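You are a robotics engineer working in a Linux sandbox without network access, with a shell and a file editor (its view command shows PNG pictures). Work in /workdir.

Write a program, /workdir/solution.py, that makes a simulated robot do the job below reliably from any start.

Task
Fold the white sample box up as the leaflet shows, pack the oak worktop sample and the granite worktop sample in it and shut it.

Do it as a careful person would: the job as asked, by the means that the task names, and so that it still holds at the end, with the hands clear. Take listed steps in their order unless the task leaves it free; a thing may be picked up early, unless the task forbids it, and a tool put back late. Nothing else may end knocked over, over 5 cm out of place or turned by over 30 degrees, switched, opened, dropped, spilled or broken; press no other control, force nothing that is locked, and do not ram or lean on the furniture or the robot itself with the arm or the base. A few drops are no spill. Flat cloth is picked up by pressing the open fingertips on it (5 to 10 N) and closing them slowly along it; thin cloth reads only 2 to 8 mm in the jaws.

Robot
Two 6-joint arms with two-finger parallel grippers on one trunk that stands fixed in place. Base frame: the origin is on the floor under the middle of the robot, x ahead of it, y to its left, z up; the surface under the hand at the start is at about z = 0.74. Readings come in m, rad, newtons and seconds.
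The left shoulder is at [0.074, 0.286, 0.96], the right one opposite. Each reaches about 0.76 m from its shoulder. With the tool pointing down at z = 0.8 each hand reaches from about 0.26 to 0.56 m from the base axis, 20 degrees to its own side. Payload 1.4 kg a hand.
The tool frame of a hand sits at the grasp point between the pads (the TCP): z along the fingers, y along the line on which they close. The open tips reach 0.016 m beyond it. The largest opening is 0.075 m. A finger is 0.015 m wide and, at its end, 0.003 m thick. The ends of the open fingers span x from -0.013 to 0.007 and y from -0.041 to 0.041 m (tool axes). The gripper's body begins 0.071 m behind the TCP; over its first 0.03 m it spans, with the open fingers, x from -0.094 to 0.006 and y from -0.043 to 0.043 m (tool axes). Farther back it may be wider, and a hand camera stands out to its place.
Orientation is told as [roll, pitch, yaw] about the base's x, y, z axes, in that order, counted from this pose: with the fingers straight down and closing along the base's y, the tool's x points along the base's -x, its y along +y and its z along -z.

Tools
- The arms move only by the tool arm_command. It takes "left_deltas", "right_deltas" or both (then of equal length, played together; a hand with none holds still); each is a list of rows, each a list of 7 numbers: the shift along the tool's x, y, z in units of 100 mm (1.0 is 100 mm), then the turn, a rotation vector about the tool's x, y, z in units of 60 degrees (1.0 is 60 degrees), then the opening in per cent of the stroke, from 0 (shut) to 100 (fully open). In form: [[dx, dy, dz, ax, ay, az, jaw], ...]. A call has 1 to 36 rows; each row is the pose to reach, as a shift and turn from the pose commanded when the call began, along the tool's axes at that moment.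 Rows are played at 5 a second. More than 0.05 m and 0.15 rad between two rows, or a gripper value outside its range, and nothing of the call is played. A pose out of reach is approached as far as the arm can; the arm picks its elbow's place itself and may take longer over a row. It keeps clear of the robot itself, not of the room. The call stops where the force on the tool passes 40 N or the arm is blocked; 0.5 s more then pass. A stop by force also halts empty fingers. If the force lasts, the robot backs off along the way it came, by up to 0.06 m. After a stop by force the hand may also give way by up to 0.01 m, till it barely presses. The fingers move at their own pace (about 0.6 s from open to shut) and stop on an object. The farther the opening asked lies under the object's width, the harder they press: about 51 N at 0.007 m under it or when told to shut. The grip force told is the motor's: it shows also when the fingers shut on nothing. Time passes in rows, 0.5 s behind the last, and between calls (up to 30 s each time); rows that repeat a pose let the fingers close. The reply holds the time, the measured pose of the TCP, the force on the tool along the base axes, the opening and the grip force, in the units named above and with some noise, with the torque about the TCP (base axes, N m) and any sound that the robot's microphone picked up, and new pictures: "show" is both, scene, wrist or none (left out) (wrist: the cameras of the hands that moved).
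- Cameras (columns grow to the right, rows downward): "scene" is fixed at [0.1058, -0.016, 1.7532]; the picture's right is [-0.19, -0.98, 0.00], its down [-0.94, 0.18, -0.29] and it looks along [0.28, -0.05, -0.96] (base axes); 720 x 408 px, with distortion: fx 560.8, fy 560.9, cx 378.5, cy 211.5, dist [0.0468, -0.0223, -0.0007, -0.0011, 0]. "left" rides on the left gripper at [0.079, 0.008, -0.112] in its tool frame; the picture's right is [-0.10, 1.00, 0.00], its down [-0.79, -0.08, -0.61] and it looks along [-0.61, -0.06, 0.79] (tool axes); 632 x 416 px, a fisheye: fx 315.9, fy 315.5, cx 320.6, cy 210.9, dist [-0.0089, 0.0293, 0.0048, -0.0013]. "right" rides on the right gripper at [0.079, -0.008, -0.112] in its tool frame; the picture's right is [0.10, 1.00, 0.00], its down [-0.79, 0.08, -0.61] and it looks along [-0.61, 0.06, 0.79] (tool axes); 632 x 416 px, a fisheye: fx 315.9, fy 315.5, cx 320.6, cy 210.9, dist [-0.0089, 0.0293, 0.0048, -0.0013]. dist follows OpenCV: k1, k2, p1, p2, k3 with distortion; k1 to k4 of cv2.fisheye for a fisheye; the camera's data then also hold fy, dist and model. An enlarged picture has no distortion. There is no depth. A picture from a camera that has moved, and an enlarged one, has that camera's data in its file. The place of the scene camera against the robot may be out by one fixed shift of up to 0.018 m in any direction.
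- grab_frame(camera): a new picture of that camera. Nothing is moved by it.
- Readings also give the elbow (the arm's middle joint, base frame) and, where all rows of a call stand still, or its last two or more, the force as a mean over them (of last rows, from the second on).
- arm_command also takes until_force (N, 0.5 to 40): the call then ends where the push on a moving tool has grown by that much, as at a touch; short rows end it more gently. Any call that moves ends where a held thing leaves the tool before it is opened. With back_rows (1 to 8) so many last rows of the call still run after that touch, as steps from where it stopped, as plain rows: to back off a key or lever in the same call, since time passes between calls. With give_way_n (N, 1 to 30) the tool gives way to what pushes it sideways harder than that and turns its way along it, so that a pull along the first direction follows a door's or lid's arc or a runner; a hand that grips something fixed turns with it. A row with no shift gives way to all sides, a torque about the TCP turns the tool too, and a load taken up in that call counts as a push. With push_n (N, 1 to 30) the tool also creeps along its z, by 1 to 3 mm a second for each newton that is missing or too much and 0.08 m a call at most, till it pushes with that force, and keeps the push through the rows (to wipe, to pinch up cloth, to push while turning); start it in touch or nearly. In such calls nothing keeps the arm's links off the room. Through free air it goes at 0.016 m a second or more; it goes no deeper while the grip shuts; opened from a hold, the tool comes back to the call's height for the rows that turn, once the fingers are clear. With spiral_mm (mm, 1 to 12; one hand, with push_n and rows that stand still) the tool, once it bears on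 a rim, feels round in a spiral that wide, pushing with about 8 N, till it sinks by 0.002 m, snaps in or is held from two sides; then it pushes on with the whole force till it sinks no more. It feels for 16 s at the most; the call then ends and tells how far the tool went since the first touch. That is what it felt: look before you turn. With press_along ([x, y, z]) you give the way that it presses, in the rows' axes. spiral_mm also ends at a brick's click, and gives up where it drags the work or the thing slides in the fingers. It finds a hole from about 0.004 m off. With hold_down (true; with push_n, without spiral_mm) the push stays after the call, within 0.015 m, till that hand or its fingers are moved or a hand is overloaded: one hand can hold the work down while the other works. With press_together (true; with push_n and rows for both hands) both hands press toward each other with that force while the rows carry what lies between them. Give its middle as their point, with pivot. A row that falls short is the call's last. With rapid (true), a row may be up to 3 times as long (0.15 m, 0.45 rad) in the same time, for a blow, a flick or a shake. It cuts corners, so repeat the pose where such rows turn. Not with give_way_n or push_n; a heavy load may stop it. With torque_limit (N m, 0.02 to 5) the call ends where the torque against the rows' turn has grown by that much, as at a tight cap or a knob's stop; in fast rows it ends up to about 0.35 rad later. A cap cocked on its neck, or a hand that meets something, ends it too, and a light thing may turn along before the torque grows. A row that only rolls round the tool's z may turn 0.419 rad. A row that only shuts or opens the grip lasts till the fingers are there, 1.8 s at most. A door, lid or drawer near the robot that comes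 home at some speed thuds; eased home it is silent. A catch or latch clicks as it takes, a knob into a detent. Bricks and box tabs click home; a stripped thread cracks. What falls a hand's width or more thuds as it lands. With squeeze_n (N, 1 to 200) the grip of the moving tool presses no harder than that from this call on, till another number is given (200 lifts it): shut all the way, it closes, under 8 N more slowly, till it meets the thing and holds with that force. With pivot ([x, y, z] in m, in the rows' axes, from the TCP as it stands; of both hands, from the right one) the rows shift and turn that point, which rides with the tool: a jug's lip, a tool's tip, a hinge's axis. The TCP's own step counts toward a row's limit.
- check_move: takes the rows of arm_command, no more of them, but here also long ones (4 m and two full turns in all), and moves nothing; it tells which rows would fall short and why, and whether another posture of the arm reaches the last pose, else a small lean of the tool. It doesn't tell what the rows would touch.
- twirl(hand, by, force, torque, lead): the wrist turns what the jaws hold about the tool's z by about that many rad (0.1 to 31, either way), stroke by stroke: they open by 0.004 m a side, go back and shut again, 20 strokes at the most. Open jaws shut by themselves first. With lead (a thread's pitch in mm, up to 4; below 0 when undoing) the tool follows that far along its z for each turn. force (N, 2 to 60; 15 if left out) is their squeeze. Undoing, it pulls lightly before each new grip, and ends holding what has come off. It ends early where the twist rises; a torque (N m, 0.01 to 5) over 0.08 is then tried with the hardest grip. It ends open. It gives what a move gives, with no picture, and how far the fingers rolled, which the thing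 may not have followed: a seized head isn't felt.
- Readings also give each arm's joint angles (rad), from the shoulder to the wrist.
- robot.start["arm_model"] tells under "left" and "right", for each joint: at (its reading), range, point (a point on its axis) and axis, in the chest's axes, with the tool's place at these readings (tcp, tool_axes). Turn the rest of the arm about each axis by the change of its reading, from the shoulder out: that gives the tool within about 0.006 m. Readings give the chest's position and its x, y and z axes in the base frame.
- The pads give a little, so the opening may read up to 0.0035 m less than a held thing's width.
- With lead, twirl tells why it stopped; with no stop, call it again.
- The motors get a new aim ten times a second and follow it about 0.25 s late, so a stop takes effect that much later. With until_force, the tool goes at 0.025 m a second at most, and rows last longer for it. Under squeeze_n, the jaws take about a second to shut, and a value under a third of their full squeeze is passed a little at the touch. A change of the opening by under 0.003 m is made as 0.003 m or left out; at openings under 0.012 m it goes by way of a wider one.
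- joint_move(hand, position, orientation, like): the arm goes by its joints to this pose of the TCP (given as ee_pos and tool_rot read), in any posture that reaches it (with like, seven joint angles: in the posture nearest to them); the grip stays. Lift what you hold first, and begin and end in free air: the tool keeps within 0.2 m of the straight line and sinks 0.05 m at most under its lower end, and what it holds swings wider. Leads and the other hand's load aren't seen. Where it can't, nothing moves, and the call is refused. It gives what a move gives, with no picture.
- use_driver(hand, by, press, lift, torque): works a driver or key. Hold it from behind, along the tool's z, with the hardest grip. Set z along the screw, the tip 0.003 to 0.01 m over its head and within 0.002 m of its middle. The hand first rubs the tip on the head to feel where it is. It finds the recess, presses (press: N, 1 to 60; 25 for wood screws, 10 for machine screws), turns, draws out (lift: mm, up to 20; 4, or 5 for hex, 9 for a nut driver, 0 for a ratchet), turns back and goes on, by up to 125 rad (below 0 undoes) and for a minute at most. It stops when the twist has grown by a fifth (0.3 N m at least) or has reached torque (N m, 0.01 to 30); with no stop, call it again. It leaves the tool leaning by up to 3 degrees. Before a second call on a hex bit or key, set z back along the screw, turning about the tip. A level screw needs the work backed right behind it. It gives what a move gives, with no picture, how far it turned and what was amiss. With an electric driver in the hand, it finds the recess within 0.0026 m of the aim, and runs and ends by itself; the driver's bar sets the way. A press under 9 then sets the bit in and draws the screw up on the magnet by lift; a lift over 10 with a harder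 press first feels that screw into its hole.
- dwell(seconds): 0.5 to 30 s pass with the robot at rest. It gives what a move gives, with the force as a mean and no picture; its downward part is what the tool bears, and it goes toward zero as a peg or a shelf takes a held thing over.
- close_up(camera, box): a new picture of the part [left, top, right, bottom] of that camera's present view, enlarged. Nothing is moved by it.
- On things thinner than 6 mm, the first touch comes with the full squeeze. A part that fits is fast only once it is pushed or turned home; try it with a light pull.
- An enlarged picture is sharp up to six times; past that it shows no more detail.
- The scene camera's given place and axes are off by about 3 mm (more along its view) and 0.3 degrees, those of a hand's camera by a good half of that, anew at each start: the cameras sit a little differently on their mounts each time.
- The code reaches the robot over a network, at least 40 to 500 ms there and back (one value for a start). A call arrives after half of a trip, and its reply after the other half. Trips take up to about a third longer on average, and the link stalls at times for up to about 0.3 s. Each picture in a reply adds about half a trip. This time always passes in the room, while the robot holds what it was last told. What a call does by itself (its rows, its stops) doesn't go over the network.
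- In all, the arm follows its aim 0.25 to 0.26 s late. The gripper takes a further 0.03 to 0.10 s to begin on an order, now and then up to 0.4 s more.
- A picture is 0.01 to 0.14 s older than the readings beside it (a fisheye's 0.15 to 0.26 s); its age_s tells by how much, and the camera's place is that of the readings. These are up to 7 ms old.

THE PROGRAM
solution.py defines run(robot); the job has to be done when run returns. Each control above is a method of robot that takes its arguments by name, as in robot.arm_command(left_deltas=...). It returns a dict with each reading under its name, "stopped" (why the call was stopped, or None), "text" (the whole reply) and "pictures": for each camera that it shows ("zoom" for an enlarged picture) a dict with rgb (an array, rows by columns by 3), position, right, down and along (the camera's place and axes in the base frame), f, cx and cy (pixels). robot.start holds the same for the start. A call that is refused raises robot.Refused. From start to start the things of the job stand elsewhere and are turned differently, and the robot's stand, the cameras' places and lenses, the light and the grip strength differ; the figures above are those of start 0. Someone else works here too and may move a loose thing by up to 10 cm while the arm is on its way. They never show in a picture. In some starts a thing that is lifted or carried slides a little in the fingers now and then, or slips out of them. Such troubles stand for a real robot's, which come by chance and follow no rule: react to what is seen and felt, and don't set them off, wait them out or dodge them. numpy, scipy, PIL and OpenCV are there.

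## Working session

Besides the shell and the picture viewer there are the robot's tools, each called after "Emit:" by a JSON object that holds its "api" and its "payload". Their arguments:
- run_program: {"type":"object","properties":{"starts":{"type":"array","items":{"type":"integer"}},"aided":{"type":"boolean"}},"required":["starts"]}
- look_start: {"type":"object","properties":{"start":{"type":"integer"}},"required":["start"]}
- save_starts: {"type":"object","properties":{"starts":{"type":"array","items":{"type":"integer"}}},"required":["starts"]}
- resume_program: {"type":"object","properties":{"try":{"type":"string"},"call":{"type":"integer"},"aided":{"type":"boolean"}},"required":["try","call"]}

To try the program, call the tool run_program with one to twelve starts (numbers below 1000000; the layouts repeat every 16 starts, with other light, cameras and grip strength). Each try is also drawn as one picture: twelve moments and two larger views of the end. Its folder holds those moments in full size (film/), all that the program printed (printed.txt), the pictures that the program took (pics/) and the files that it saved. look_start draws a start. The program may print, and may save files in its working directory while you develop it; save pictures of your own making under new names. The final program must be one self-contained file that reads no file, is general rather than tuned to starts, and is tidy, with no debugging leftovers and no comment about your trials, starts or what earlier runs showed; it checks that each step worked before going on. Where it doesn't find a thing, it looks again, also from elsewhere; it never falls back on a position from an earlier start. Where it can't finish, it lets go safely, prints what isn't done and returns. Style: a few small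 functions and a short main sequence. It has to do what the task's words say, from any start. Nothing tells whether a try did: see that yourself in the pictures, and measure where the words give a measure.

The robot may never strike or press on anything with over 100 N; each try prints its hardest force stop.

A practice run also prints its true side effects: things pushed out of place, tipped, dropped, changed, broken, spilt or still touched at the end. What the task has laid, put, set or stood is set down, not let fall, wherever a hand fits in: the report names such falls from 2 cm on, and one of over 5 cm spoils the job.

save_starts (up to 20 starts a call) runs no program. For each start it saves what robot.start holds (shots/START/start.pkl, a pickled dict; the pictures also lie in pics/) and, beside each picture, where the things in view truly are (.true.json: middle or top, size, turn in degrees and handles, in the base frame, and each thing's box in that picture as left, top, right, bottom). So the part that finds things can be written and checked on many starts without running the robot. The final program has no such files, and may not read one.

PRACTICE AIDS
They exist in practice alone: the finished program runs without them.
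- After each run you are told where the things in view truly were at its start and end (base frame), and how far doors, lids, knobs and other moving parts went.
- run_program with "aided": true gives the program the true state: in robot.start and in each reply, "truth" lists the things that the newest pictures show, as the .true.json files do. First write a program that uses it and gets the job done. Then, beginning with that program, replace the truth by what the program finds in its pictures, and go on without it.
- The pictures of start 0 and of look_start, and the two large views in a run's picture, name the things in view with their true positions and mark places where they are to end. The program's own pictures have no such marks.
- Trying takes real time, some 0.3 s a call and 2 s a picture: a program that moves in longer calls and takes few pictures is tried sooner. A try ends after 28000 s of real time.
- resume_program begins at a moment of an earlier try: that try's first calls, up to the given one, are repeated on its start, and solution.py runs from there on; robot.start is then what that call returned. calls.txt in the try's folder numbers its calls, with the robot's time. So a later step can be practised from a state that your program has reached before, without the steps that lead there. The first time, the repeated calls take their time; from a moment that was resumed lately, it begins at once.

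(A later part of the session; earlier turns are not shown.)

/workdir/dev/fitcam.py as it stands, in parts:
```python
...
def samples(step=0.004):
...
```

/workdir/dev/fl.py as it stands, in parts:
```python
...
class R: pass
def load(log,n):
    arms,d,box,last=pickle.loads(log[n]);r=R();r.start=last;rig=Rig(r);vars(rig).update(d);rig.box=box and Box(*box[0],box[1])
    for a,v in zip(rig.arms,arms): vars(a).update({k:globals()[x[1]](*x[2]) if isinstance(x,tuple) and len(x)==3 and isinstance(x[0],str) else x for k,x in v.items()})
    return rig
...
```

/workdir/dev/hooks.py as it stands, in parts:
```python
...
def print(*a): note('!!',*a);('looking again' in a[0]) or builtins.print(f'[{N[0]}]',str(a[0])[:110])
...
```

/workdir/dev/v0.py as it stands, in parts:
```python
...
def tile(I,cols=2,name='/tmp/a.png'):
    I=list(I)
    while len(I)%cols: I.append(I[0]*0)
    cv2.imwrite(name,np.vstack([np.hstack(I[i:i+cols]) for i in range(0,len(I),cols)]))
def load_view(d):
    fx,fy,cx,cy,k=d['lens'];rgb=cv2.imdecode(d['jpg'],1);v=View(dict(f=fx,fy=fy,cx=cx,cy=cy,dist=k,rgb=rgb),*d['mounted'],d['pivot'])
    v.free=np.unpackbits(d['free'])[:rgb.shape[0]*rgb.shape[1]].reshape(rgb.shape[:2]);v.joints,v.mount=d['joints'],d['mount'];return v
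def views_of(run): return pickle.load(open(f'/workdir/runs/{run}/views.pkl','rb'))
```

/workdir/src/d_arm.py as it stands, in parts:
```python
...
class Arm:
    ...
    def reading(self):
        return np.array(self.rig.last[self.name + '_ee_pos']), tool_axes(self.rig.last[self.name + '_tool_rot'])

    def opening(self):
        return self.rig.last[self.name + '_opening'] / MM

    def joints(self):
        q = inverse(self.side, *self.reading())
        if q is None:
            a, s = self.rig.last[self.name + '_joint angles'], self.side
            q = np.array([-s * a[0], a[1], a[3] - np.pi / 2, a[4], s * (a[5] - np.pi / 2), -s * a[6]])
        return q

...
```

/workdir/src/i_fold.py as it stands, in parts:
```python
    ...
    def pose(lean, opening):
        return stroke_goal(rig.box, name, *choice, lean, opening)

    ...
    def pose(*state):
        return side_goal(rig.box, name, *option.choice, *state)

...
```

```bash
cd /workdir; echo; sed -n '/\[4[6-9][0-9]\]/,$p' runs/142_start0/dbg.txt | cut -c1-190 | head -50; echo ------; sed -n '/\[4[4-9][0-9]\]/,$p' runs/142_start28/dbg.txt | cut -c1-190 | head -40
```

```text
[461] see back=18/19 lid=0/-0 moved [-0.5  3.7  0.8] err [-22.5   1.1] -0.2 0.93 0.92
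[470] see  moved [-25.4   6.   -1.4] err [-21.9   0.8] -0.6 0.92
[482] see back=36/36 lid=0/0 moved [ 3.3  4.7 -0.3] err [-21.2   2.1] -0.3 0.90 0.97
[485] oak none [0.452, 0.338, 0.75]
[487] oak [436. 344.  96.] err [-16.   6.] -1
[489] oak none [0.452, 0.338, 0.75]
[491] oak [436. 340.  96.] err [-16.   2.] -1
[499] see  moved [2.7 1.2 0.2] err [-18.6   3.3] -0.0 0.86 0.96
[502] oak [296. -28.  96.] err [-20.   4.] 1
[504] granite [ 332. -436.   15.] err [-17.  -3.] 0
[510] see  moved [-5.9 -2.  -0.8] err [-24.5   1.3] -0.8 0.90 0.71
[512] granite [376. -20.  96.] err [-18.   6.] 2
[526] !! shut the lid: the lid did not come down; looking again
[542] see back=50/46 lid=13/21* flap=83/78* moved [  8.8 -40.2   1. ] err [-19.4   0.8] -0.1 0.54
[544] oak [296. -60.  96.] err [-26.  13.] 0
[546] oak [300. -60.  96.] err [-22.  13.] 0
[552] oak [ 412. -444.   45.] err [-19.  -1.] 1
[556] granite [ 388. -104.   99.] err [-18.   2.] 5
[560] granite [ 388. -132.   99.] err [-20.   7.] 5
[564] granite [ 392. -176.   99.] err [-19.   1.] 5
[568] granite [ 396. -220.   99.] err [-17.   2.] 6
[572] granite [ 404. -264.   99.] err [-19.   5.] 6
[576] granite [ 416. -316.   99.] err [-17.   2.] 7
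[576] !! move the granite sample aside: the hand could not be brought over the sample; looking again
[581] granite [ 416. -316.   99.] err [-17.   2.] 7
[585] granite [ 420. -356.   90.] err [-17.   2.] -2
[589] granite [ 424. -404.   90.] err [-17.   2.] -2
[593] granite [ 420. -444.   90.] err [-14.   2.] -1
[597] granite [ 420. -400.   99.] err [-15.   2.] 7
[601] granite [ 424. -452.   90.] err [-15.   1.] -2
[605] granite [ 420. -404.   96.] err [-16.   1.] 3
[605] !! move the granite sample aside: the hand could not be brought over the sample; looking again
[610] granite [ 420. -400.   99.] err [-16.   5.] 6
[614] granite [ 424. -456.   90.] err [-14.   0.] -2
[618] granite [ 420. -408.   99.] err [-15.   2.] 5
[622] granite [ 424. -460.   90.] err [-13.  -1.] -2
[626] granite [ 420. -408.   99.] err [-15.   4.] 5
[630] granite [ 424. -464.   90.] err [-14.  -2.] -3
[634] granite [ 420. -412.   99.] err [-16.   2.] 4
[634] !! move the granite sample aside: the hand could not be brought over the sample; looking again
[639] granite [ 424. -412.   99.] err [-12.   2.] 4
[643] granite [ 404. -456.   96.] err [-17.  -2.] 3
[647] granite [ 428. -408.  102.] err [-13.   4.] 6
[651] granite [ 404. -456.   99.] err [-16.  -1.] 5
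[655] granite [ 428. -412.  105.] err [-12.   0.] 8
[659] granite [ 400. -448.   96.] err [-15.  -1.] 2
[663] granite [ 428. -408.  105.] err [-14.   3.] 8
[663] !! move the granite sample aside: the hand could not be brought over the sample; looking again
[668] granite [ 428. -408.  102.] err [-14.   3.] 5
[668] !! END could not move the granite sample aside
------
[442]  align hold l [-0.1  5.9 -0.6] [ 0.   1.2  0.9 -0.4  0.  -0. ] err [-15.9   5.1] 0.9
[451] see back=36/35 lid=-1/0 moved [ 0.9 -0.6 -0.8] err [-17.   -0.5] 1.1 0.88 0.81
[454] oak none [0.38, 0.478, 0.75]
[456] oak [336. 488.  45.] err [-27.   5.] 1
[458] oak [340. 492.  45.] err [-23.   9.] 1
[459] STOP stopped in row 8 (left hand): the force on the tool passed its limit at 40 N (the readings ['move', 'play', 'play']
[459] !! pack the oak sample: stopped in row 8 (left hand): the force on the tool passed its limit at 40 N (the readings are from after the stop); the commanded pose is now the measured one;
[464] swing
[466] see  moved [-0.8  0.8  0.3] err [-17.8   0.2] 1.4 0.85 0.95
[468] oak [340. 488.  42.] err [-23.   5.] -2
[470] oak [340. 488.  42.] err [-23.   5.] -2
[471] STOP stopped in row 7 (left hand): the force on the tool passed its limit at 40 N (the readings ['move', 'play', 'play']
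[471] !! pack the oak sample: stopped in row 7 (left hand): the force on the tool passed its limit at 40 N (the readings are from after the stop); the commanded pose is now the measured one;
[476] swing
[478] see  moved [0.1 0.  0. ] err [-17.7   0.3] 1.4 0.85 0.94
[480] oak [340. 484.  45.] err [-23.   1.] 1
[482] oak [340. 488.  45.] err [-23.   5.] 1
[483] STOP stopped in row 8 (left hand): the force on the tool passed its limit at 40 N (the readings ['move', 'play', 'play']
[483] !! pack the oak sample: stopped in row 8 (left hand): the force on the tool passed its limit at 40 N (the readings are from after the stop); the commanded pose is now the measured one;
[488] swing
[490] see  moved [0.2 1.1 0.2] err [-17.6   1.4] 1.6 0.84 0.93
[492] oak [340. 484.  45.] err [-23.   1.] 1
[494] swing
[495] oak [340. 488.  42.] err [-23.   5.] -2
[496] STOP stopped in row 8 (left hand): the force on the tool passed its limit at 40 N (the readings ['move', 'play', 'play']
[496] !! pack the oak sample: stopped in row 8 (left hand): the force on the tool passed its limit at 40 N (the readings are from after the stop); the commanded pose is now the measured one;
[501] swing
[503] see  moved [ 0.1  0.  -0. ] err [-17.4   1.5] 1.5 0.84 0.93
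[505] oak [340. 488.  42.] err [-23.   5.] -2
[507] swing
[508] oak [340. 488.  42.] err [-23.   5.] -2
[509] STOP stopped in row 7 (left hand): the force on the tool passed its limit at 40 N (the readings ['move', 'play', 'play']
[509] !! pack the oak sample: stopped in row 7 (left hand): the force on the tool passed its limit at 40 N (the readings are from after the stop); the commanded pose is now the measured one;
[514] swing
[516] see  moved [0.5 0.2 0. ] err [-16.9   1.6] 1.6 0.84 0.94
[518] oak [340. 488.  42.] err [-23.   5.] -2
[520] oak [340. 488.  42.] err [-23.   5.] -2
[521] STOP stopped in row 7 (left hand): the force on the tool passed its limit at 40 N (the readings ['move', 'play', 'play']
[521] !! pack the oak sample: stopped in row 7 (left hand): the force on the tool passed its limit at 40 N (the readings are from after the stop); the commanded pose is now the measured one;
[526] swing
```

View /workdir/runs/142_start0/film.png

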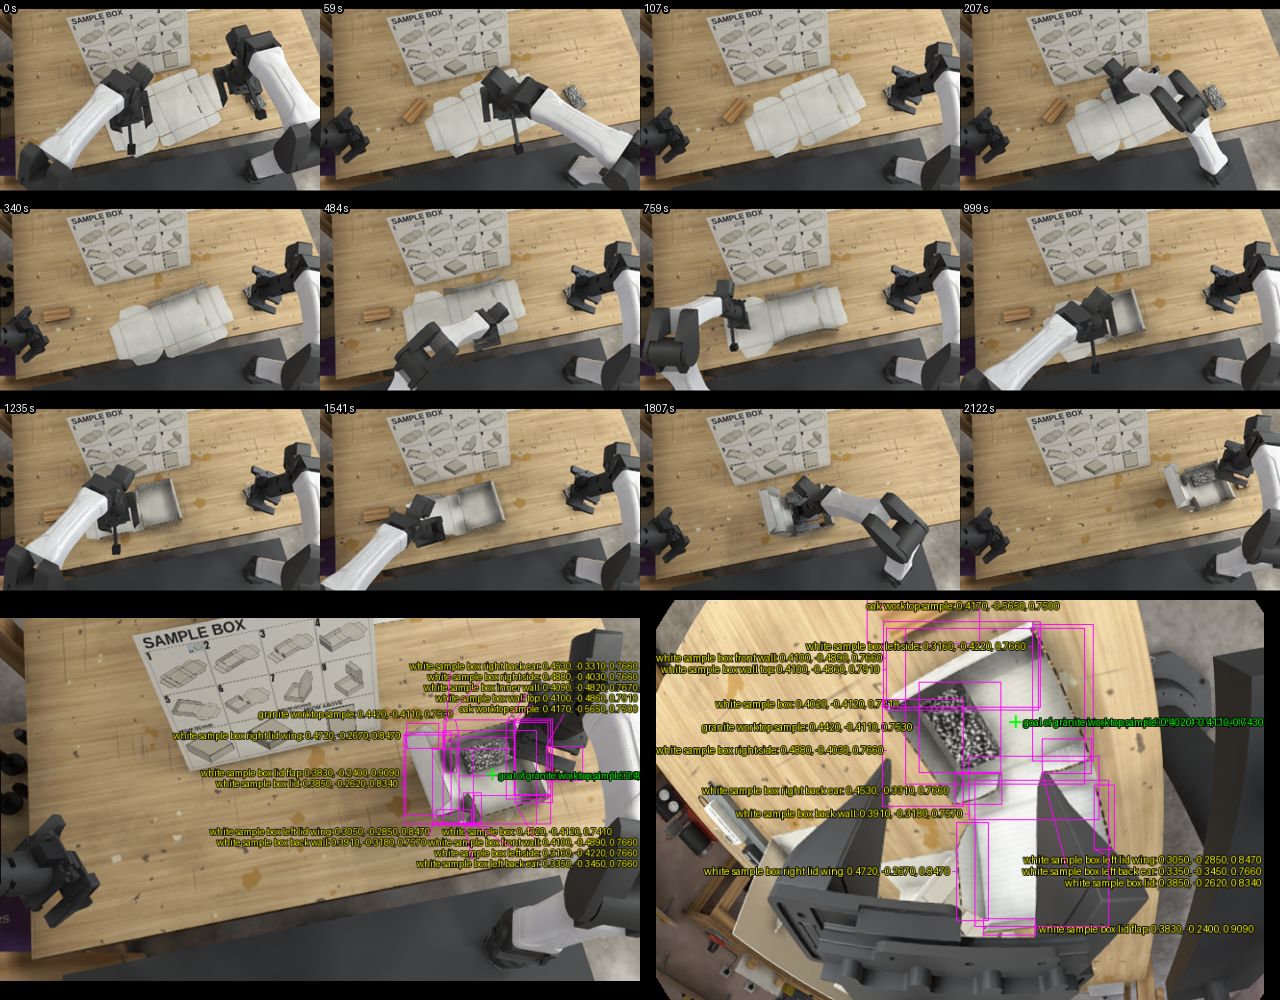

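View /workdir/runs/142_start28/film.png

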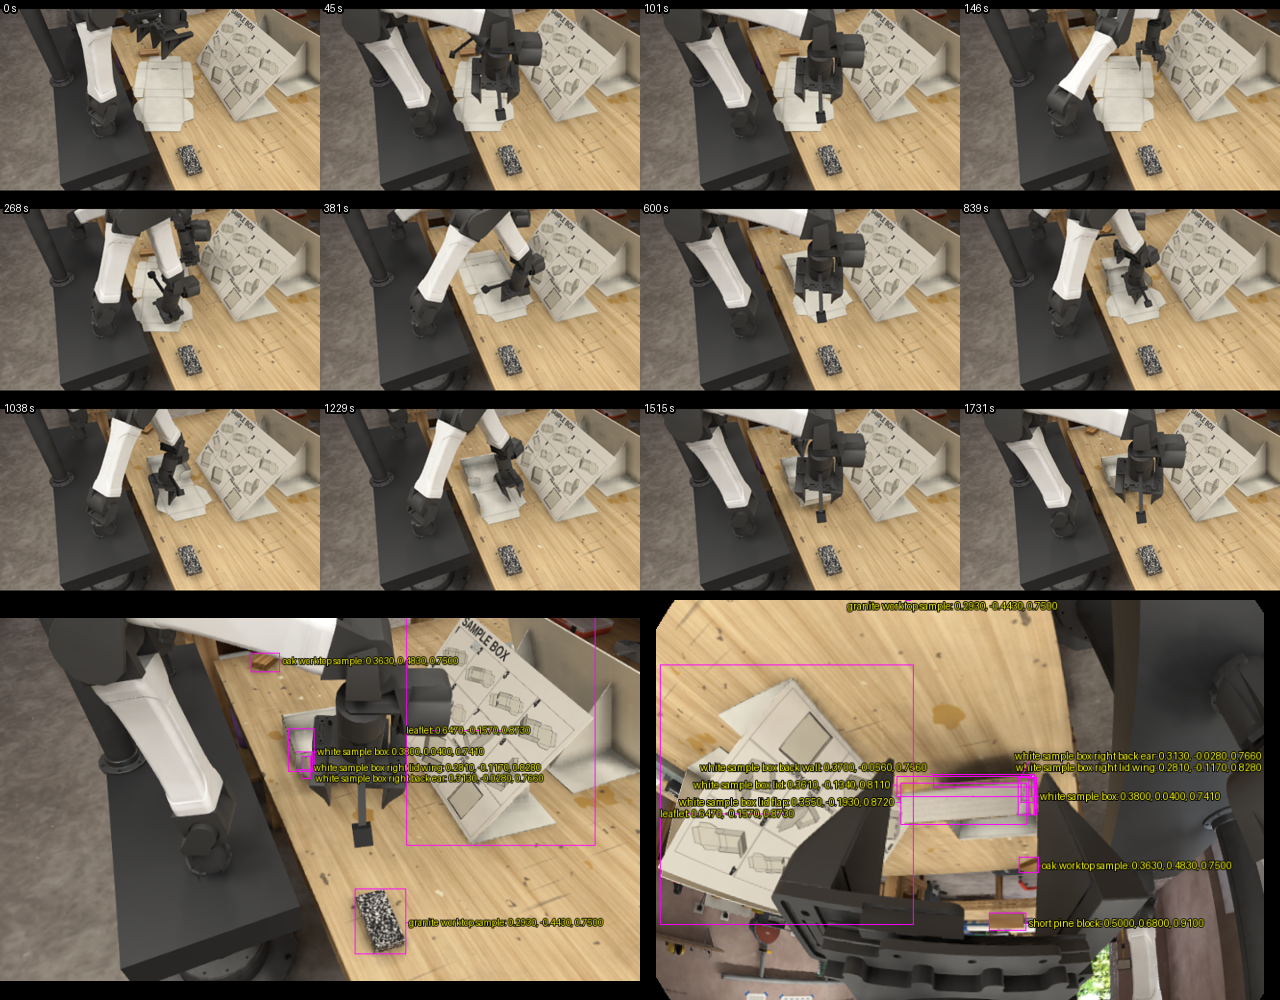

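```bash
cd /workdir; cat src/d_arm.py; cat dev/v0.py | head -40; cat dev/fl.py
```

```text
# ------------------------------------------------------------------ the arms

class Goal(namedtuple('Goal', 'point R jaw push rows tip', defaults=(None, None, None, None, 1, None))):
    """A place for a point of the tool (tip), the tool's axes, the opening, the force to press
    with and the least number of rows. What is left out stays as it was, but a push ends."""

    @property
    def tcp(self):
        return self.point - self.R @ self.tip

    def but(self, **changes):
        return self._replace(**changes)

    def moved(self, shift):
        return self.but(point=self.point + shift)

    def up(self, height):
        return self.moved(UP * height)

    def back(self, distance):
        return self.moved(-self.R[:, 2] * distance)


Command = namedtuple('Command', 'p R jaw')


def tool_axes(angles):
    return Rotation.from_euler('xyz', angles).as_matrix() @ DOWN


class Arm:
    """One arm, with the corrections that make its readings agree with its camera."""

    def __init__(self, rig, name):
        self.rig, self.name, self.side = rig, name, 1 if name == 'left' else -1
        self.calibration = np.zeros(18)     # joint offsets, shift and turn of the base, and of the camera
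        self.fix = np.zeros(6)              # shift and turn that hold near the present pose
        self.sense = np.zeros(6)            # the way each joint last moved
        self.command = Command(*self.reading(), OPEN)
        self.aim, self.in_doubt = None, False

    @property
    def other(self):
        return next(arm for arm in self.rig.arms if arm is not self)

    def reading(self):
        return np.array(self.rig.last[self.name + '_ee_pos']), tool_axes(self.rig.last[self.name + '_tool_rot'])

    def opening(self):
        return self.rig.last[self.name + '_opening'] / MM

    def joints(self):
        q = inverse(self.side, *self.reading())
        if q is None:
            a, s = self.rig.last[self.name + '_joint angles'], self.side
            q = np.array([-s * a[0], a[1], a[3] - np.pi / 2, a[4], s * (a[5] - np.pi / 2), -s * a[6]])
        return q

    def chain(self, q=None):
        return true_chain(self.side, self.calibration, self.joints() if q is None else q)

    def pose(self, tip=TCP):
        chain = self.chain()
        R = rotation(self.fix[3:]) @ chain.R
        return chain.p + self.fix[:3] + R @ tip, R

    def posture(self, p, R):
        """The joint readings at which the tool truly has this pose, or None."""
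        base, level = shoulder(self.side), rotation(-self.calibration[9:12])
        q = inverse(self.side, base + level @ (p - self.fix[:3] - self.calibration[6:9] - base),
                    level @ rotation(-self.fix[3:]) @ R)
        return q - self.calibration[:6] if q is not None and joint_room(q - self.calibration[:6]) > 0 else None

    def strength(self, goal):
        """About the hardest that the tool can press down at a goal."""
        q = self.posture(goal.tcp, goal.R)
        if q is None:
            return 0
        J = jacobian(self.chain(q), goal.tcp)
        return 0.185 / np.linalg.norm(J / STIFFNESS @ J[2])

    def give(self, goal, q):
        """How far the soft joints must be sent past a posture for the tool to press as a goal says."""
        chain = forward(self.side, q)
        give = goal.push @ jacobian(chain, chain.p + chain.R @ goal.tip) / STIFFNESS
        return give * min(1, 0.185 / (1e-9 + np.linalg.norm(forward(self.side, q + give).p - chain.p)))

    def command_for(self, goal, previous):
        """The pose to ask for so that the tool gets to a goal in spite of friction and load, and its posture."""
        q = self.posture(goal.tcp, goal.R)
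        if q is None:
            raise Setback('a pose is out of reach')
        self.sense = np.where(abs(q - previous) > 3e-4, np.clip((q - previous) / 0.002, -1, 1), self.sense)
        return Command(*forward(self.side, q + STICTION * self.sense + self.give(goal, q))[:2], goal.jaw), q

    def rows(self, *goals):
        start = self.aim or Goal(*self.pose(), self.command.jaw, np.zeros(3), 1, TCP)
        rows, q = [], self.joints()
        for goal in goals:
            kept = start.but(push=np.zeros(3))
            goal = Goal(*(old if new is None else new for old, new in zip(kept, goal)))
            turn = rotation_vector(goal.R @ start.R.T)
            count = int(np.ceil(max(goal.rows, np.linalg.norm(goal.point - start.point) / 0.02,
                                    np.linalg.norm(turn) / 0.1, np.linalg.norm(goal.push - start.push) / 5) - 1e-6))
            for share in np.arange(1, count + 1) / count:
                between = Goal(*(a + (b - a) * share for a, b in zip(start, goal)))
                command, q = self.command_for(between.but(R=rotation(turn * share) @ start.R), q)
                rows.append(command)
            start = goal
        self.aim = start
        return rows

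    def move(self, *goals, **options):
        self.rig.play({self: self.rows(*goals)}, **options)

    def relax(self):
        """Take the place that the hand has got to as its aim; returns a goal that ends its push."""
        push = self.aim.push if self.aim else np.zeros(3)
        self.aim = Goal(*self.pose(), self.command.jaw, push, 1, TCP)
        return self.aim.but(push=None, jaw=None, rows=3)

    def swing(self, q):
        """Go to a posture by the joints."""
        p, R = forward(self.side, q)[:2]
        like = [-self.side * q[0], q[1], 0, q[2] + np.pi / 2, q[3], self.side * q[4] + np.pi / 2, -self.side * q[5]]
        self.rig.call('joint_move', hand=self.name, position=p.tolist(), like=[float(a) for a in like],
                      orientation=Rotation.from_matrix(R @ DOWN).as_euler('xyz').tolist())
        self.command = Command(p, R, self.command.jaw)

    def outline(self):
        """Clouds of points whose hulls cover the fingers and the rest of the hand."""
        p, R = self.pose()
        fingers = [(FINGER + [0, self.opening() * MM / 2, 0]) * [1, s, 1] for s in (1, -1)]
        return [points @ R.T + p for points in fingers + [corners(block[None]) for block in PALM]]

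    def camera(self, picture):
        """Place and axes of the camera in the tool frame, as the robot tells them."""
        p, R = self.reading()
        return R.T @ (picture['position'] - p), R.T @ np.c_[picture['right'], picture['down'], picture['along']]

    def look(self):
        picture = self.rig.call('grab_frame', camera=self.name)['pictures'][self.name]
        self.fix = np.zeros(6)
        mount = self.camera(picture)
        eye, axes, pivot = true_camera(self.side, self.calibration, self.joints(), mount)
        view = View(picture, eye, axes, pivot, self.outline()[:3] + self.other.outline())
        view.joints, view.mount = self.joints(), mount
        return view


def true_chain(side, calibration, q):
    chain, base, tilt = forward(side, q + calibration[:6]), shoulder(side), rotation(calibration[9:12])
    points = (np.vstack([chain.p, chain.points]) - base) @ tilt.T + base + calibration[6:9]
    return Chain(points[0], tilt @ chain.R, points[1:], chain.axes @ tilt.T)


def true_camera(side, calibration, q, mount):
    p, R = true_chain(side, calibration, q)[:2]
    return p + R @ (mount[0] + calibration[12:15]), R @ rotation(calibration[15:]) @ mount[1], p


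def short_steps(start, rows):
    """Rows (a command for each arm) cut up so that none is too long for the robot."""
    steps = []
    for row in rows:
        turns = [rotation_vector(b.R @ a.R.T) for a, b in zip(start, row)]
        count = int(np.ceil(max(1, *(np.linalg.norm(b.p - a.p) / 0.048 for a, b in zip(start, row)),
                                *(np.linalg.norm(turn) / 0.145 for turn in turns))))
        steps += [[Command(a.p + (b.p - a.p) * share, rotation(turn * share) @ a.R, b.jaw)
                   for a, b, turn in zip(start, row, turns)] for share in np.arange(1, count + 1) / count]
        start = row
    return steps


def delta(start, to):
    shift, turn = start.R.T @ (to.p - start.p) * 10, rotation_vector(start.R.T @ to.R) * 3 / np.pi
    return [*shift.tolist(), *turn.tolist(), float(np.clip(100 * to.jaw / OPEN, 0, 100))]


class Rig:
    """The robot, and what is known of the things on the table."""

    def __init__(self, robot):
        self.robot, self.last = robot, robot.start
        self.arms = Arm(self, 'left'), Arm(self, 'right')
        self.box = None
        self.samples = {}
        self.table_edge, self.leaflet = 0.1, (0.52, -0.5, 0.5)
        self.bare = np.zeros(PLAN.shape[:2], bool)
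        self.clicked, self.near_wing_due, self.nudge = False, False, 0
        self.flat_strokes = dict.fromkeys(NAMES, 0)

    @property
    def lid_arm(self):
        return self.arms[self.box.lid_side < 0]

    @property
    def front_arm(self):
        return self.lid_arm.other

    def call(self, tool, **arguments):
        try:
            reply = getattr(self.robot, tool)(**arguments)
        except self.robot.Refused as refusal:
            raise Setback(f'refused: {refusal}') from None
        if 'left_ee_pos' in reply:
            self.last = reply
        self.clicked |= bool(re.search(r'heard.*click', reply['text']))
        return reply

    def play(self, paths, pressing=False, carrying=False, **options):
        """Play the arms' rows together. A stop is a setback unless the hand is meant to press hard."""
        todo = [[paths[arm][min(i, len(paths[arm]) - 1)] if arm in paths else arm.command for arm in self.arms]
                for i in range(max(map(len, paths.values())))]
        moving, slips = list(paths), 0
        while todo:
            rows = short_steps([arm.command for arm in self.arms], todo)
            now, todo = rows[:36], rows[36:]
            deltas = {arm.name + '_deltas': [delta(arm.command, row[k]) for row in now]
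                      for k, arm in enumerate(self.arms) if arm in moving}
            reply = self.call('arm_command', show='none', **deltas, **options)
            stop, short = reply['stopped'] or '', 'out of reach' in reply['text']
            for arm, command in zip(self.arms, now[-1]):
                halted = stop or short and arm in moving
                arm.command = Command(*arm.reading(), command.jaw) if halted else command
            if 'left the tool' in stop and not carrying and slips < 4:
                todo = rows[max(0, int(re.search(r'row (\d+)', stop)[1]) - 2):]
                moving, slips, options = self.arms, slips + 1, {}
            elif stop or short:
                for arm in self.arms if stop else moving:
                    arm.aim = None
                if pressing:
                    return
                raise Setback(stop or 'a pose is out of reach')


import pickle,numpy as np,sys,time,glob
for f in sorted(glob.glob('/workdir/src/[a-z]_*.py')): exec(compile(open(f).read(),f,'exec'))
np.set_printoptions(precision=1, suppress=True, linewidth=200)
OLD=dict(ls='near side',rs='far side',lfe='near front ear',rfe='far front ear',lbe='near back ear',rbe='far back ear',lw='near wing',rw='far wing')
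def overlay(box,v):
    im=cv2.resize(v.rgb[...,::-1],None,fx=1.5,fy=1.5,interpolation=cv2.INTER_CUBIC).copy();e=visible_edges(box,v);s=support(box,v)
    im[cv2.resize(v.free,None,fx=1.5,fy=1.5,interpolation=cv2.INTER_NEAREST)==0,0]=160
    for p,k in zip(e.pixels,s): cv2.circle(im,tuple(np.int32(((p+0.5)*1.5-0.5)*16)),14,(0,int(255*k),int(255*(1-k))),-1,cv2.LINE_AA,4)
    return im
def tile(I,cols=2,name='/tmp/a.png'):
    I=list(I)
    while len(I)%cols: I.append(I[0]*0)
    cv2.imwrite(name,np.vstack([np.hstack(I[i:i+cols]) for i in range(0,len(I),cols)]))
def load_view(d):
    fx,fy,cx,cy,k=d['lens'];rgb=cv2.imdecode(d['jpg'],1);v=View(dict(f=fx,fy=fy,cx=cx,cy=cy,dist=k,rgb=rgb),*d['mounted'],d['pivot'])
    v.free=np.unpackbits(d['free'])[:rgb.shape[0]*rgb.shape[1]].reshape(rgb.shape[:2]);v.joints,v.mount=d['joints'],d['mount'];return v
def views_of(run): return pickle.load(open(f'/workdir/runs/{run}/views.pkl','rb'))
import sys,pickle,re
exec(open('/workdir/solution.py').read().split('# ---- development hooks')[0])
np.set_printoptions(precision=1,suppress=True,linewidth=200)
class R: pass
def load(log,n):
    arms,d,box,last=pickle.loads(log[n]);r=R();r.start=last;rig=Rig(r);vars(rig).update(d);rig.box=box and Box(*box[0],box[1])
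    for a,v in zip(rig.arms,arms): vars(a).update({k:globals()[x[1]](*x[2]) if isinstance(x,tuple) and len(x)==3 and isinstance(x[0],str) else x for k,x in v.items()})
    return rig
if __name__=='__main__':
  for run in sys.argv[1:]:
    log=pickle.load(open(f'/workdir/runs/{run}/log.pkl','rb'));dbg=open(f'/workdir/runs/{run}/dbg.txt').read()
    print('==',run)
    for m in re.finditer(r'\[(\d+)\] see (ns|fs|nw|fw|flap)=(-?\d+)/(-?\d+)',dbg):
        n=int(m[1]);name=dict(ns='near side',fs='far side',nw='near wing',fw='far wing',flap='flap')[m[2]]
        if load(log,n-1).box.angles[name]>=6: continue
        out=[]
        for k in range(n-11,n):
            rig=load(log,k)
            for a in rig.arms:
                if a.rig.last[a.name+'_force'][2]>9:
                    B=rig.box;p,Rm=a.pose();o=a.opening();w=B.way(*PANELS[name].outward,0);h=PANELS[name].hinge
                    t=[p+Rm@finger(Rm,s*w,o) for s in (-1,1)];F=np.array(rig.last[a.name+'_force'])
                    out.append(f"{a.name[0]} in({(t[0]-B.centre)@w*1e3-h:.0f},{(t[0][2]-TABLE)*1e3:.1f}) out({(t[1]-B.centre)@w*1e3-h:.0f},{(t[1][2]-TABLE)*1e3:.1f}) o{o:.0f} g{rig.last[a.name+'_grasp_force']:.0f} F{F@w:.0f},{F[2]:.0f} sk{np.degrees(np.arcsin(Rm[:,2]@np.cross(w,UP))):.0f}")
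        print(n,m[2],m[4],' | '.join(out))
```

```bash
cd /workdir/dev; cat > q1.py <<'E'
from fl import *
log=pickle.load(open('/workdir/runs/142_start28/log.pkl','rb'))
for n in (458,459,470,471,482,483,495,496):
    rig=load(log,n);a=rig.arms[0];p,R=a.pose();print(n,p*1e3,'read',a.reading()[0]*1e3,'z',R[:,2]*100,'y',R[:,1]*100,'F',rig.last['left_force'],rig.last['left_ft_torque'],'o',a.opening(),np.degrees(a.joints()), rig.samples['oak']*[1e3,1e3,1])
print(np.degrees(a.calibration[:6]),a.calibration[6:9]*1e3,np.degrees(a.calibration[9:12]),a.calibration[12:15]*1e3,np.degrees(a.calibration[15:]))
print(rig.last['text'][:900])
E
python3 q1.py; grep -n "oak" /workdir/runs/142_start28/dbg.txt | head; cat > q2.py <<'E'
from v0 import *
V=views_of('142_start28');I=[load_view(d).rgb[...,::-1] for d in V if d['n'] in (456,458,470,495)];tile(I)
E
python3 q2.py
```

```text
458 [344.4 485.4 838. ] read [363.4 497.1 837.9] z [  3.2   0.9 -99.9] y [-68.8  72.5  -1.6] F [-2.0, -4.7, 4.3] [0.62, 0.04, -0.19] o 74.6 [33.6 28.9 10.5 43.3 -0.  -4.8] [340. 492.  45.]
459 [342.7 491.8 828.3] read [362.2 502.4 828.7] z [ -5.   12.4 -99.1] y [-71.2  69.2  12.2] F [1.6, -2.7, 6.7] [0.69, -0.04, 0.01] o 68.4 [31.2 30.5 10.6 42.1  8.1 -9.1] [340. 492.  45.]
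470 [340.8 490.9 840.7] read [359.8 502.8 840.5] z [   1.4    1.8 -100. ] y [-66.7  74.5   0.4] F [-3.7, -2.3, 5.8] [0.44, -0.08, -0.01] o 74.39999999999999 [33.9 29.2  9.5 44.6  1.  -2.7] [340. 488.  42.]
471 [342.5 496.5 827.8] read [362.2 507.1 828.3] z [ -5.8  14.  -98.8] y [-68.   71.9  14.2] F [6.5, 0.8, 0.6] [-0.09, 0.17, -0.02] o 65.5 [31.1 31.  10.  42.1  9.2 -6.8] [340. 488.  42.]
482 [340.7 485.9 839.3] read [359.6 497.7 839.1] z [   1.8    1.4 -100. ] y [-70.4  71.   -0.2] F [-3.6, -2.5, 3.1] [0.31, -0.06, 0.0] o 74.89999999999999 [33.8 28.6 10.7 43.9  0.7 -5.7] [340. 488.  45.]
483 [331.  493.9 830.9] read [350.2 505.  830.9] z [ -7.5  11.7 -99. ] y [-72.1  67.9  13.5] F [-1.3, -3.5, 5.5] [0.49, 0.0, 0.06] o 70.1 [32.3 29.7 11.4 43.4  8.6 -9.1] [340. 488.  45.]
495 [340.7 486.  839.4] read [359.6 497.8 839.3] z [   2.2    1.6 -100. ] y [-70.7  70.8  -0.5] F [-3.5, -1.6, 4.4] [0.25, -0.08, 0.0] o 74.89999999999999 [33.9 28.4 11.  43.6  0.6 -5.9] [340. 488.  42.]
496 [322.3 498.2 830.2] read [341.5 509.5 830.1] z [-10.7  14.5 -98.4] y [-70.   69.1  17.8] F [-2.6, -2.1, 3.5] [0.28, -0.05, 0.13] o 62.199999999999996 [32.4 29.6 12.2 43.4 10.9 -7.6] [340. 488.  42.]
[ 0.7 -0.6  0.6  5.7 -0.6 -4.4] [ 2.3  2.7 -5.3] [ 0.2 -0.2  0.1] [-0.9 -0.3  0. ] [-0.1 -0.1 -0. ]
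time_s: 1657.0
left_ee_pos: [0.3415, 0.5095, 0.8301]
left_tool_rot: [0.178, -0.11, 0.698]
left_force: [-2.6, -2.1, 3.5]
left_mean force: [-5.77, -12.37, 34.33]
left_ft_torque: [0.28, -0.05, 0.13]
left_opening: 0.0622
left_grasp_force: 0.6
left_joint angles: [-0.565, 0.515, 0.0, 1.784, 0.756, 1.763, 0.133]
left_elbow: [0.1869, 0.3809, 1.1901]
right_ee_pos: [0.2799, -0.3643, 0.9685]
right_tool_rot: [-0.005, -0.471, 1.087]
right_force: [-0.3, -0.2, -0.2]
right_mean force: [-0.43, -0.36, -0.52]
right_ft_torque: [-0.01, 0.0, -0.01]
right_opening: 0.0749
right_grasp_force: 0.0
right_joint angles: [-0.443, -0.19, 0.0, 2.035, 1.272, 1.101, -1.524]
right_elbow: [0.0329, -0.287, 1.2189]
left joints allow a turn about the tool's z of: [2.269, -1.92]
chest position: [0.0, -0.0003, 0.9599]
chest axes: [[1.0, 0.0, 0.0001], [0.0, 1.0, 0.0002], [-0.0001, -0.0002, 1.0]]
stops so far: 4, the hardest at 40
2:[46] oak none [0.372, 0.215, 0.75]
4:[49] oak none [0.372, 0.215, 0.75]
6:[52] oak none [0.372, 0.215, 0.75]
7:[55] oak none [0.372, 0.215, 0.75]
8:[58] oak [352. 220. 171.] err [-20.   5.] 2
15:[104] oak [352. 216. 171.] err [-20.   1.] 2
16:[109] oak [420. 460.  45.] err [-23.   4.] 2
58:[454] oak none [0.38, 0.478, 0.75]
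59:[456] oak [336. 488.  45.] err [-27.   5.] 1
60:[458] oak [340. 492.  45.] err [-23.   9.] 1
```

View /tmp/a.png

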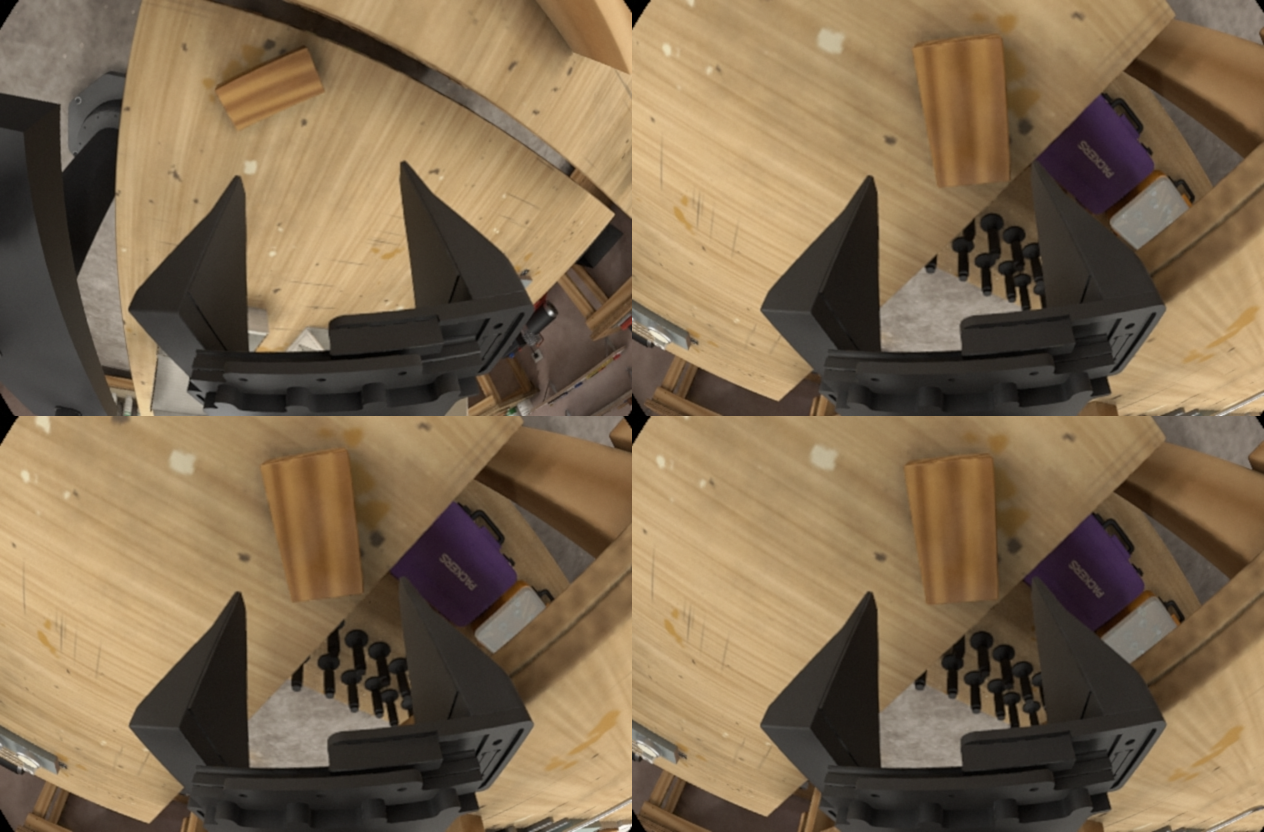

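```bash
cd /workdir; cat src/e_plan.py; cat src/f_find.py
```

```text
# ------------------------------------------------------- planning and travel

def obstacles(rig, angles=None, box=None, without=None):
    """Points on all that stands up from the table."""
    points = [(box or rig.box).folded(angles or {}).surface()] if rig.box else [np.empty((0, 3))]
    top = np.array(list(itertools.product(np.linspace(-0.5, 0.5, 7), np.linspace(-0.5, 0.5, 4), [1]))) * SAMPLE
    points += [top @ about(UP, yaw).T + [x, y, TABLE] for name, (x, y, yaw) in rig.samples.items() if name != without]
    points = np.vstack(points)
    return points[points[:, 2] > TABLE + 6 * MM]


def off_trunk(p, R):
    x, _, z = (np.vstack([PALM_CORNERS, TCP]) @ R.T + p).T
    return np.maximum(x - 0.163, z - 0.92).min()


def clearance(rig, p, R, points, blocks=PALM):
    """Distance of the hand from the table, the trunk, the leaflet and the given points."""
    x, y, z = (np.vstack([PALM_CORNERS, TCP]) @ R.T + p).T
    foot, right, left = rig.leaflet
    gaps = [z[:-1] - TABLE, off_trunk(p, R),
            np.max([foot + 0.3 * (z - TABLE) - x, right - y, y - left, z - TABLE - 0.27], axis=0)]
    if len(points):
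        local = ((points - p) @ R)[:, None]
        gaps.append(np.maximum(blocks[:, :3] - local, local - blocks[:, 3:]).max(2))
    return min(gap.min() for gap in gaps)


def body(arm):
    """Balls that cover an arm where it is and where it is told to be."""
    told = inverse(arm.side, *arm.command[:2])
    return np.vstack([balls(arm.chain(q)) for q in (arm.joints(), told) if q is not None])


# A way to do an action: the arm, what else was chosen, its drawback and the poses
# that it passes, each as a goal with the points that the hand must keep off there.
Option = namedtuple('Option', 'arm choice cost stations')


def merit(option, busy):
    arm, room, gap, way = option.arm, 1, 1, None
    for goal, points in option.stations:
        q = arm.posture(goal.tcp, goal.R)
        room = min(room, joint_room(q))
        if room < 0.05:
            return -np.inf
        way = abs(q - arm.joints()).max() if way is None else way
        gap = min(gap, clearance(arm.rig, goal.tcp, goal.R, points))
        if goal.push is not None:
            gap = min(gap, off_trunk(*forward(arm.side, q + arm.give(goal, q))[:2]))
        if busy is not None:
            gap = min(gap, 0.6 * apart(balls(arm.chain(q)), busy))
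        if gap < 2 * MM:
            return -np.inf
    return min(room / 0.25, 1) + min(gap / 0.02, 1) - option.cost - 0.05 * way


def choose(options, busy=None):
    """The option that keeps best off the joint stops, the things about and the busy balls."""
    best, score = None, -np.inf
    for option in options:
        if 2 - option.cost > score and (value := merit(option, busy)) > score:
            best, score = option, value
    if best is None:
        raise NoWay('no way to reach it')
    return best._replace(cost=2 - score)


def sweep(option):
    """Balls that cover the arm at all stations of an option."""
    arm = option.arm
    return np.vstack([balls(arm.chain(arm.posture(goal.tcp, goal.R))) for goal, _ in option.stations])


def raised(arm, q, height):
    """A posture like q with the hand at least so high, drawn in if it has to be."""
    p, R = arm.chain(q)[:2]
    inward = unit((shoulder(arm.side) - p) * [1, 1, 0])
    for back in (0, 0.03, 0.06, 0.1) if p[2] < height else ():
        high = arm.posture(p + inward * back + UP * (height - p[2]), R)
        if joint_room(high) > 0.02:
            return high
    return q


def leg(start, end):
    """Postures from one to another, with a pause at the end so that no corner is cut."""
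    way = abs(end - start).max()
    return [*np.linspace(start, end, int(way / 0.08) + 2)[1:], end] if way else []


def route(arm, end):
    """Postures that lead to the end through free air, no higher than need be."""
    start, points, busy = arm.joints(), obstacles(arm.rig), body(arm.other)
    floor = min(arm.chain(start).p[2], arm.chain(end).p[2], TABLE + 0.1) - 0.025
    best = None
    for height in (0, 0.85, 0.9, 0.96, 1.02, 1.08):
        stops = [start, raised(arm, start, height), raised(arm, end, height), end]
        path = [q for a, b in zip(stops, stops[1:]) for q in leg(a, b)]
        gaps = [min(clearance(arm.rig, c.p, c.R, points, HAND), apart(balls(c), busy), c.p[2] - floor)
                for c in map(arm.chain, path)]
        lack = np.sum(np.maximum(0.02 - np.array(gaps), 0) ** 2)
        if best is None or lack < 0.8 * best[0] - 1e-5:
            best = lack, path
    return best[1]


def travel(arm, goal):
    """Bring a free hand to a goal."""
    goal = goal.but(jaw=arm.command.jaw if goal.jaw is None else goal.jaw, push=np.zeros(3),
                    tip=TCP if goal.tip is None else goal.tip)
    arm.fix = np.zeros(6)
    end = arm.posture(goal.tcp, goal.R)
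    if end is None:
        raise Setback('a pose is out of reach')
    rows = [Command(*forward(arm.side, q)[:2], goal.jaw) for q in route(arm, end) or [end]]
    arm.rig.play({arm: rows}, squeeze_n=200)
    if abs(arm.joints() - end).max() > 0.035:
        arm.swing(end)
    arm.aim, arm.sense = goal, np.zeros(6)


EYE = np.array([79, 0, -112]) * MM
SIGHT = np.array([-sin(23), 0, cos(23)])


def berth(arm):
    """A pose out of the way, with the camera towards the middle of the table."""
    inward = unit([0.16, -0.36 * arm.side, 0])
    return Goal(np.array([0.27, 0.36 * arm.side, 0.97]), frame(inward * sin(25) - UP * cos(25), -inward), OPEN)


def parked(arm):
    return np.linalg.norm(arm.pose()[0] - berth(arm).point) < 0.025


def park(*arms):
    for arm in arms:
        if not parked(arm):
            travel(arm, berth(arm))


def face(arm, target, distance=0.36, headings=(0, -30, -60, -90, 30)):
    """Bring the camera to where it sees a place well; headings count outwards from straight ahead."""
    points, outward = obstacles(arm.rig), unit((target - shoulder(arm.side)) * [1, 1, 0])

    def options():
        for rank, heading in enumerate(headings):
            for lean in (0, 12, 24, 36):
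                R = frame(outward * sin(lean) - UP * cos(lean), about(UP, heading * arm.side) @ [-1, 0, 0])
                goal = Goal(target - R @ (EYE + distance * SIGHT), R, OPEN, tip=TCP)
                yield Option(arm, goal, rank / 5 + lean / 60, [(goal, points), (goal.but(tip=3 * TIP), points)])

    travel(arm, choose(options(), body(arm.other)).choice)
    return arm.look()


# ------------------------------------------------------------ finding things

def agreement(box, view):
    """The share of the box's edges, by their length in a picture, that it bears out; 0 if it shows too few."""
    edges, shown = visible_edges(box, view), support(box, view)
    distances = np.linalg.norm(box.carry(edges.panels, edges.points) - view.eye, axis=1)
    return np.average(shown, weights=1 / distances) if len(shown) > 40 else 0


def register(box, view, yaws):
    """Find the flat blank in a picture whose camera may be some degrees off; returns a sighting or None."""
    best = None
    for guess in [box] + locate(box, view, yaws):
        view.correct(np.zeros(6))
        _, information = refine(guess, [view], freedom=0, doubt=(0.02, 0.08), reaches=(24, 16, 12, 8, 5, 3, 2, 2))
        score = evidence(guess, [view])
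        if agreement(guess, view) > 0.7 and score > 35 and (best is None or score > best[0]):
            best = score, guess, view.error, information[3:, 3:]
    if best is None:
        return None
    view.correct(best[2])
    noise = np.linalg.inv(best[3]) + np.diag(np.repeat([1e-3, 3e-3], 3) ** 2)
    return Sighting(view, best[1], np.linalg.cholesky(np.linalg.inv(noise)).T)


Sighting = namedtuple('Sighting', 'view box weight')


def calibrate(rig, sightings):
    """Solve for both arms' errors and the blank's place from all sightings of the flat blank."""
    spread = np.tile(np.repeat([0.035, 0.035, 0.006, 0.012, 0.002, 0.003], 3), 2)

    def misses(x):
        box, result = Box(*x[36:]), [x[:36] / spread]
        for arm, calibration in zip(rig.arms, x[:36].reshape(2, 18)):
            for view, seen, weight in sightings[arm]:
                eye, axes, _ = true_camera(arm.side, calibration, view.joints, view.mount)
                back = about(UP, seen.place[2] - box.place[2])
                turn = rotation_vector(back @ axes @ view.axes.T)
                shift = back @ (eye - box.centre) + seen.centre - view.eye
                result.append(weight @ np.r_[shift + np.cross(turn, view.pivot - view.eye), turn])
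        return np.concatenate(result)

    start = np.r_[rig.arms[0].calibration, rig.arms[1].calibration, rig.box.place]
    x = least_squares(misses, start, x_scale=np.r_[spread, 0.01, 0.01, 1], loss='soft_l1', f_scale=3).x
    rig.box = Box(*x[36:])
    for arm, calibration in zip(rig.arms, x[:36].reshape(2, 18)):
        arm.calibration, arm.aim = calibration, None


LOOKOUTS = ((0.46, 0.0), (0.46, -0.18), (0.46, 0.18), (0.38, 0.0), (0.56, 0.0))
# Poses over the blank for calibration: roll, lean outwards and sideways, setback and height.
STUDIES = ((0, 0.1, 0, 0.05, 0.17), (-75, 0.3, 0.3, 0.04, 0.13), (-40, 0.7, -0.3, 0.02, 0.1),
           (0, 0.3, 0.5, 0.1, 0.09), (40, 0.7, 0.3, 0.02, 0.14), (75, 0.2, -0.4, 0.05, 0.1),
           (0, 0, -0.3, 0.12, 0.09))


def study_poses(arm):
    middle = arm.rig.box.at(0, 60, 0)
    out = unit((middle - shoulder(arm.side)) * [1, 1, 0])
    across = np.cross(UP, out) * arm.side
    for roll, lean, tilt, back, height in STUDIES:
        R = frame(out * lean + across * tilt - UP, -out * cos(roll) - across * sin(roll))
        for more in sorted(np.arange(-0.1, 0.2, 0.01), key=abs):
            p = np.maximum(middle + UP * height - out * (back + more), [0.28, -1, 0])
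            if joint_room(arm.posture(p, R)) > 0.12 and clearance(arm.rig, p, R, []) > 0.02:
                yield Goal(p, R, OPEN)
                break


def first_sighting(rig, arm):
    for x, y in LOOKOUTS:
        view = face(arm, np.array([x, y, TABLE]), 0.45)
        sighting = register(rig.box or Box(x, y, 0), view, range(-90, 270, 5))
        if sighting:
            return sighting
    raise Unfinished('the flat box was not found')


def survey(rig):
    """Find the flat blank, calibrate both arms on it and find the table's edge and the leaflet."""
    sightings = {arm: [] for arm in rig.arms}
    park(*sorted(rig.arms, key=lambda arm: -arm.side * arm.pose()[0][1]))
    for arm in rig.arms:
        sightings[arm].append(first_sighting(rig, arm))
        rig.box = rig.box or sightings[arm][0].box
        calibrate(rig, sightings)
        rig.leaflet = rig.box.surface()[:, 0].max(), -0.5, 0.5
        for goal in study_poses(arm):
            travel(arm, goal)
            sighting = register(rig.box, arm.look(), rig.box.place[2] + np.arange(-8, 9, 4))
            if sighting:
                sightings[arm].append(sighting)
                calibrate(rig, sightings)
        if len(sightings[arm]) < 4:
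            raise Unfinished(f'the {arm.name} arm could not be calibrated on the flat box')
        park(arm)
    views = []
    for arm in rig.arms:
        views.append(face(arm, np.array([0.43, 0.06 * arm.side, TABLE]), 0.4, (-90, -75)))
        park(arm)
    rig.table_edge, rig.leaflet = table_limits(views, rig.box)
```

```bash
cd /workdir; grep -n "PALM\|^FINGER\|^PLAN\|^CELL\|^TABLE\|^TIP\|^TCP\|^DOWN" -A1 src/a_base.py src/b_box.py src/c_see.py | cut -c1-200 | head -40; ls shots | head -30; python3 - <<'E'
import json,glob
for s in range(16):
    names={}
    for f in glob.glob(f'/workdir/shots/{s}/pics/*.true.json'):
        T=json.load(open(f));T=T if isinstance(T,list) else T['things']
        for t in T:
            if 'box' not in t['name'] and 'sample' not in t['name']: names[t['name']]=t.get('centre')
    print(s,names)
E
```

```text
src/a_base.py:20:TABLE = 0.74
src/a_base.py-21-UP = np.array([0.0, 0.0, 1.0])
src/a_base.py:22:DOWN = np.diag([-1.0, 1.0, -1.0])
src/a_base.py:23:TCP = np.zeros(3)
src/a_base.py:24:TIP = np.array([-3, 0, 16]) * MM
src/a_base.py-25-OPEN = 75
--
src/a_base.py:129:PALM = np.array([[-94, -43, -101, 6, 43, -71], [-85, -62, -145, 0, 62, -101],
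src/a_base.py-130-                 [55, -24, -145, 103, 24, -100], [-80, -38, -240, -8, 38, -145]]) * MM
src/a_base.py:131:HAND = np.vstack([PALM, np.array([[-15, -43, -25, 7, 43, 16], [-45, -60, -71, 7, 60, -25]]) * MM])
src/a_base.py-132-
--
src/a_base.py:138:PALM_CORNERS = corners(PALM)
src/a_base.py-139-
--
src/c_see.py:3:FINGER = np.array([[-14, -1, 18], [8, -1, 18], [-14, 6, 18], [8, 6, 18], [9, -1, -71], [9, 27, -71],
src/c_see.py-4-                   [9, 28, -52], [-80, -1, -71], [-80, 27, -71], [-45, -1, -35]]) * MM
--
src/c_see.py:170:CELL = 4 * MM
src/c_see.py:171:PLAN = np.stack(np.meshgrid(np.arange(0.06, 0.86, CELL), np.arange(-0.72, 0.72, CELL), indexing='ij'), -1)
src/c_see.py-172-Ground = namedtuple('Ground', 'seen paler brighter grain')
0
1
10
11
12
13
14
15
2
3
4
5
6
7
8
9
0 {}
1 {}
2 {}
3 {'short pine block': [0.55, 0.68, 0.91]}
4 {'short pine block': [0.45, 0.78, 0.91], 'caliper slider': [0.422, 0.944, 0.888]}
5 {'short pine block': [0.5, 0.63, 0.91], 'leaflet': [0.662, -0.13, 0.873]}
6 {'short pine block': [0.55, 0.68, 0.91]}
7 {'short pine block': [0.55, 0.73, 0.91]}
8 {}
9 {'short pine block': [0.6, 0.68, 0.91]}
10 {'short pine block': [0.55, 0.68, 0.91]}
11 {'short pine block': [0.6, 0.73, 0.91]}
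12 {}
13 {}
14 {}
15 {'short pine block': [0.55, 0.68, 0.91]}
```

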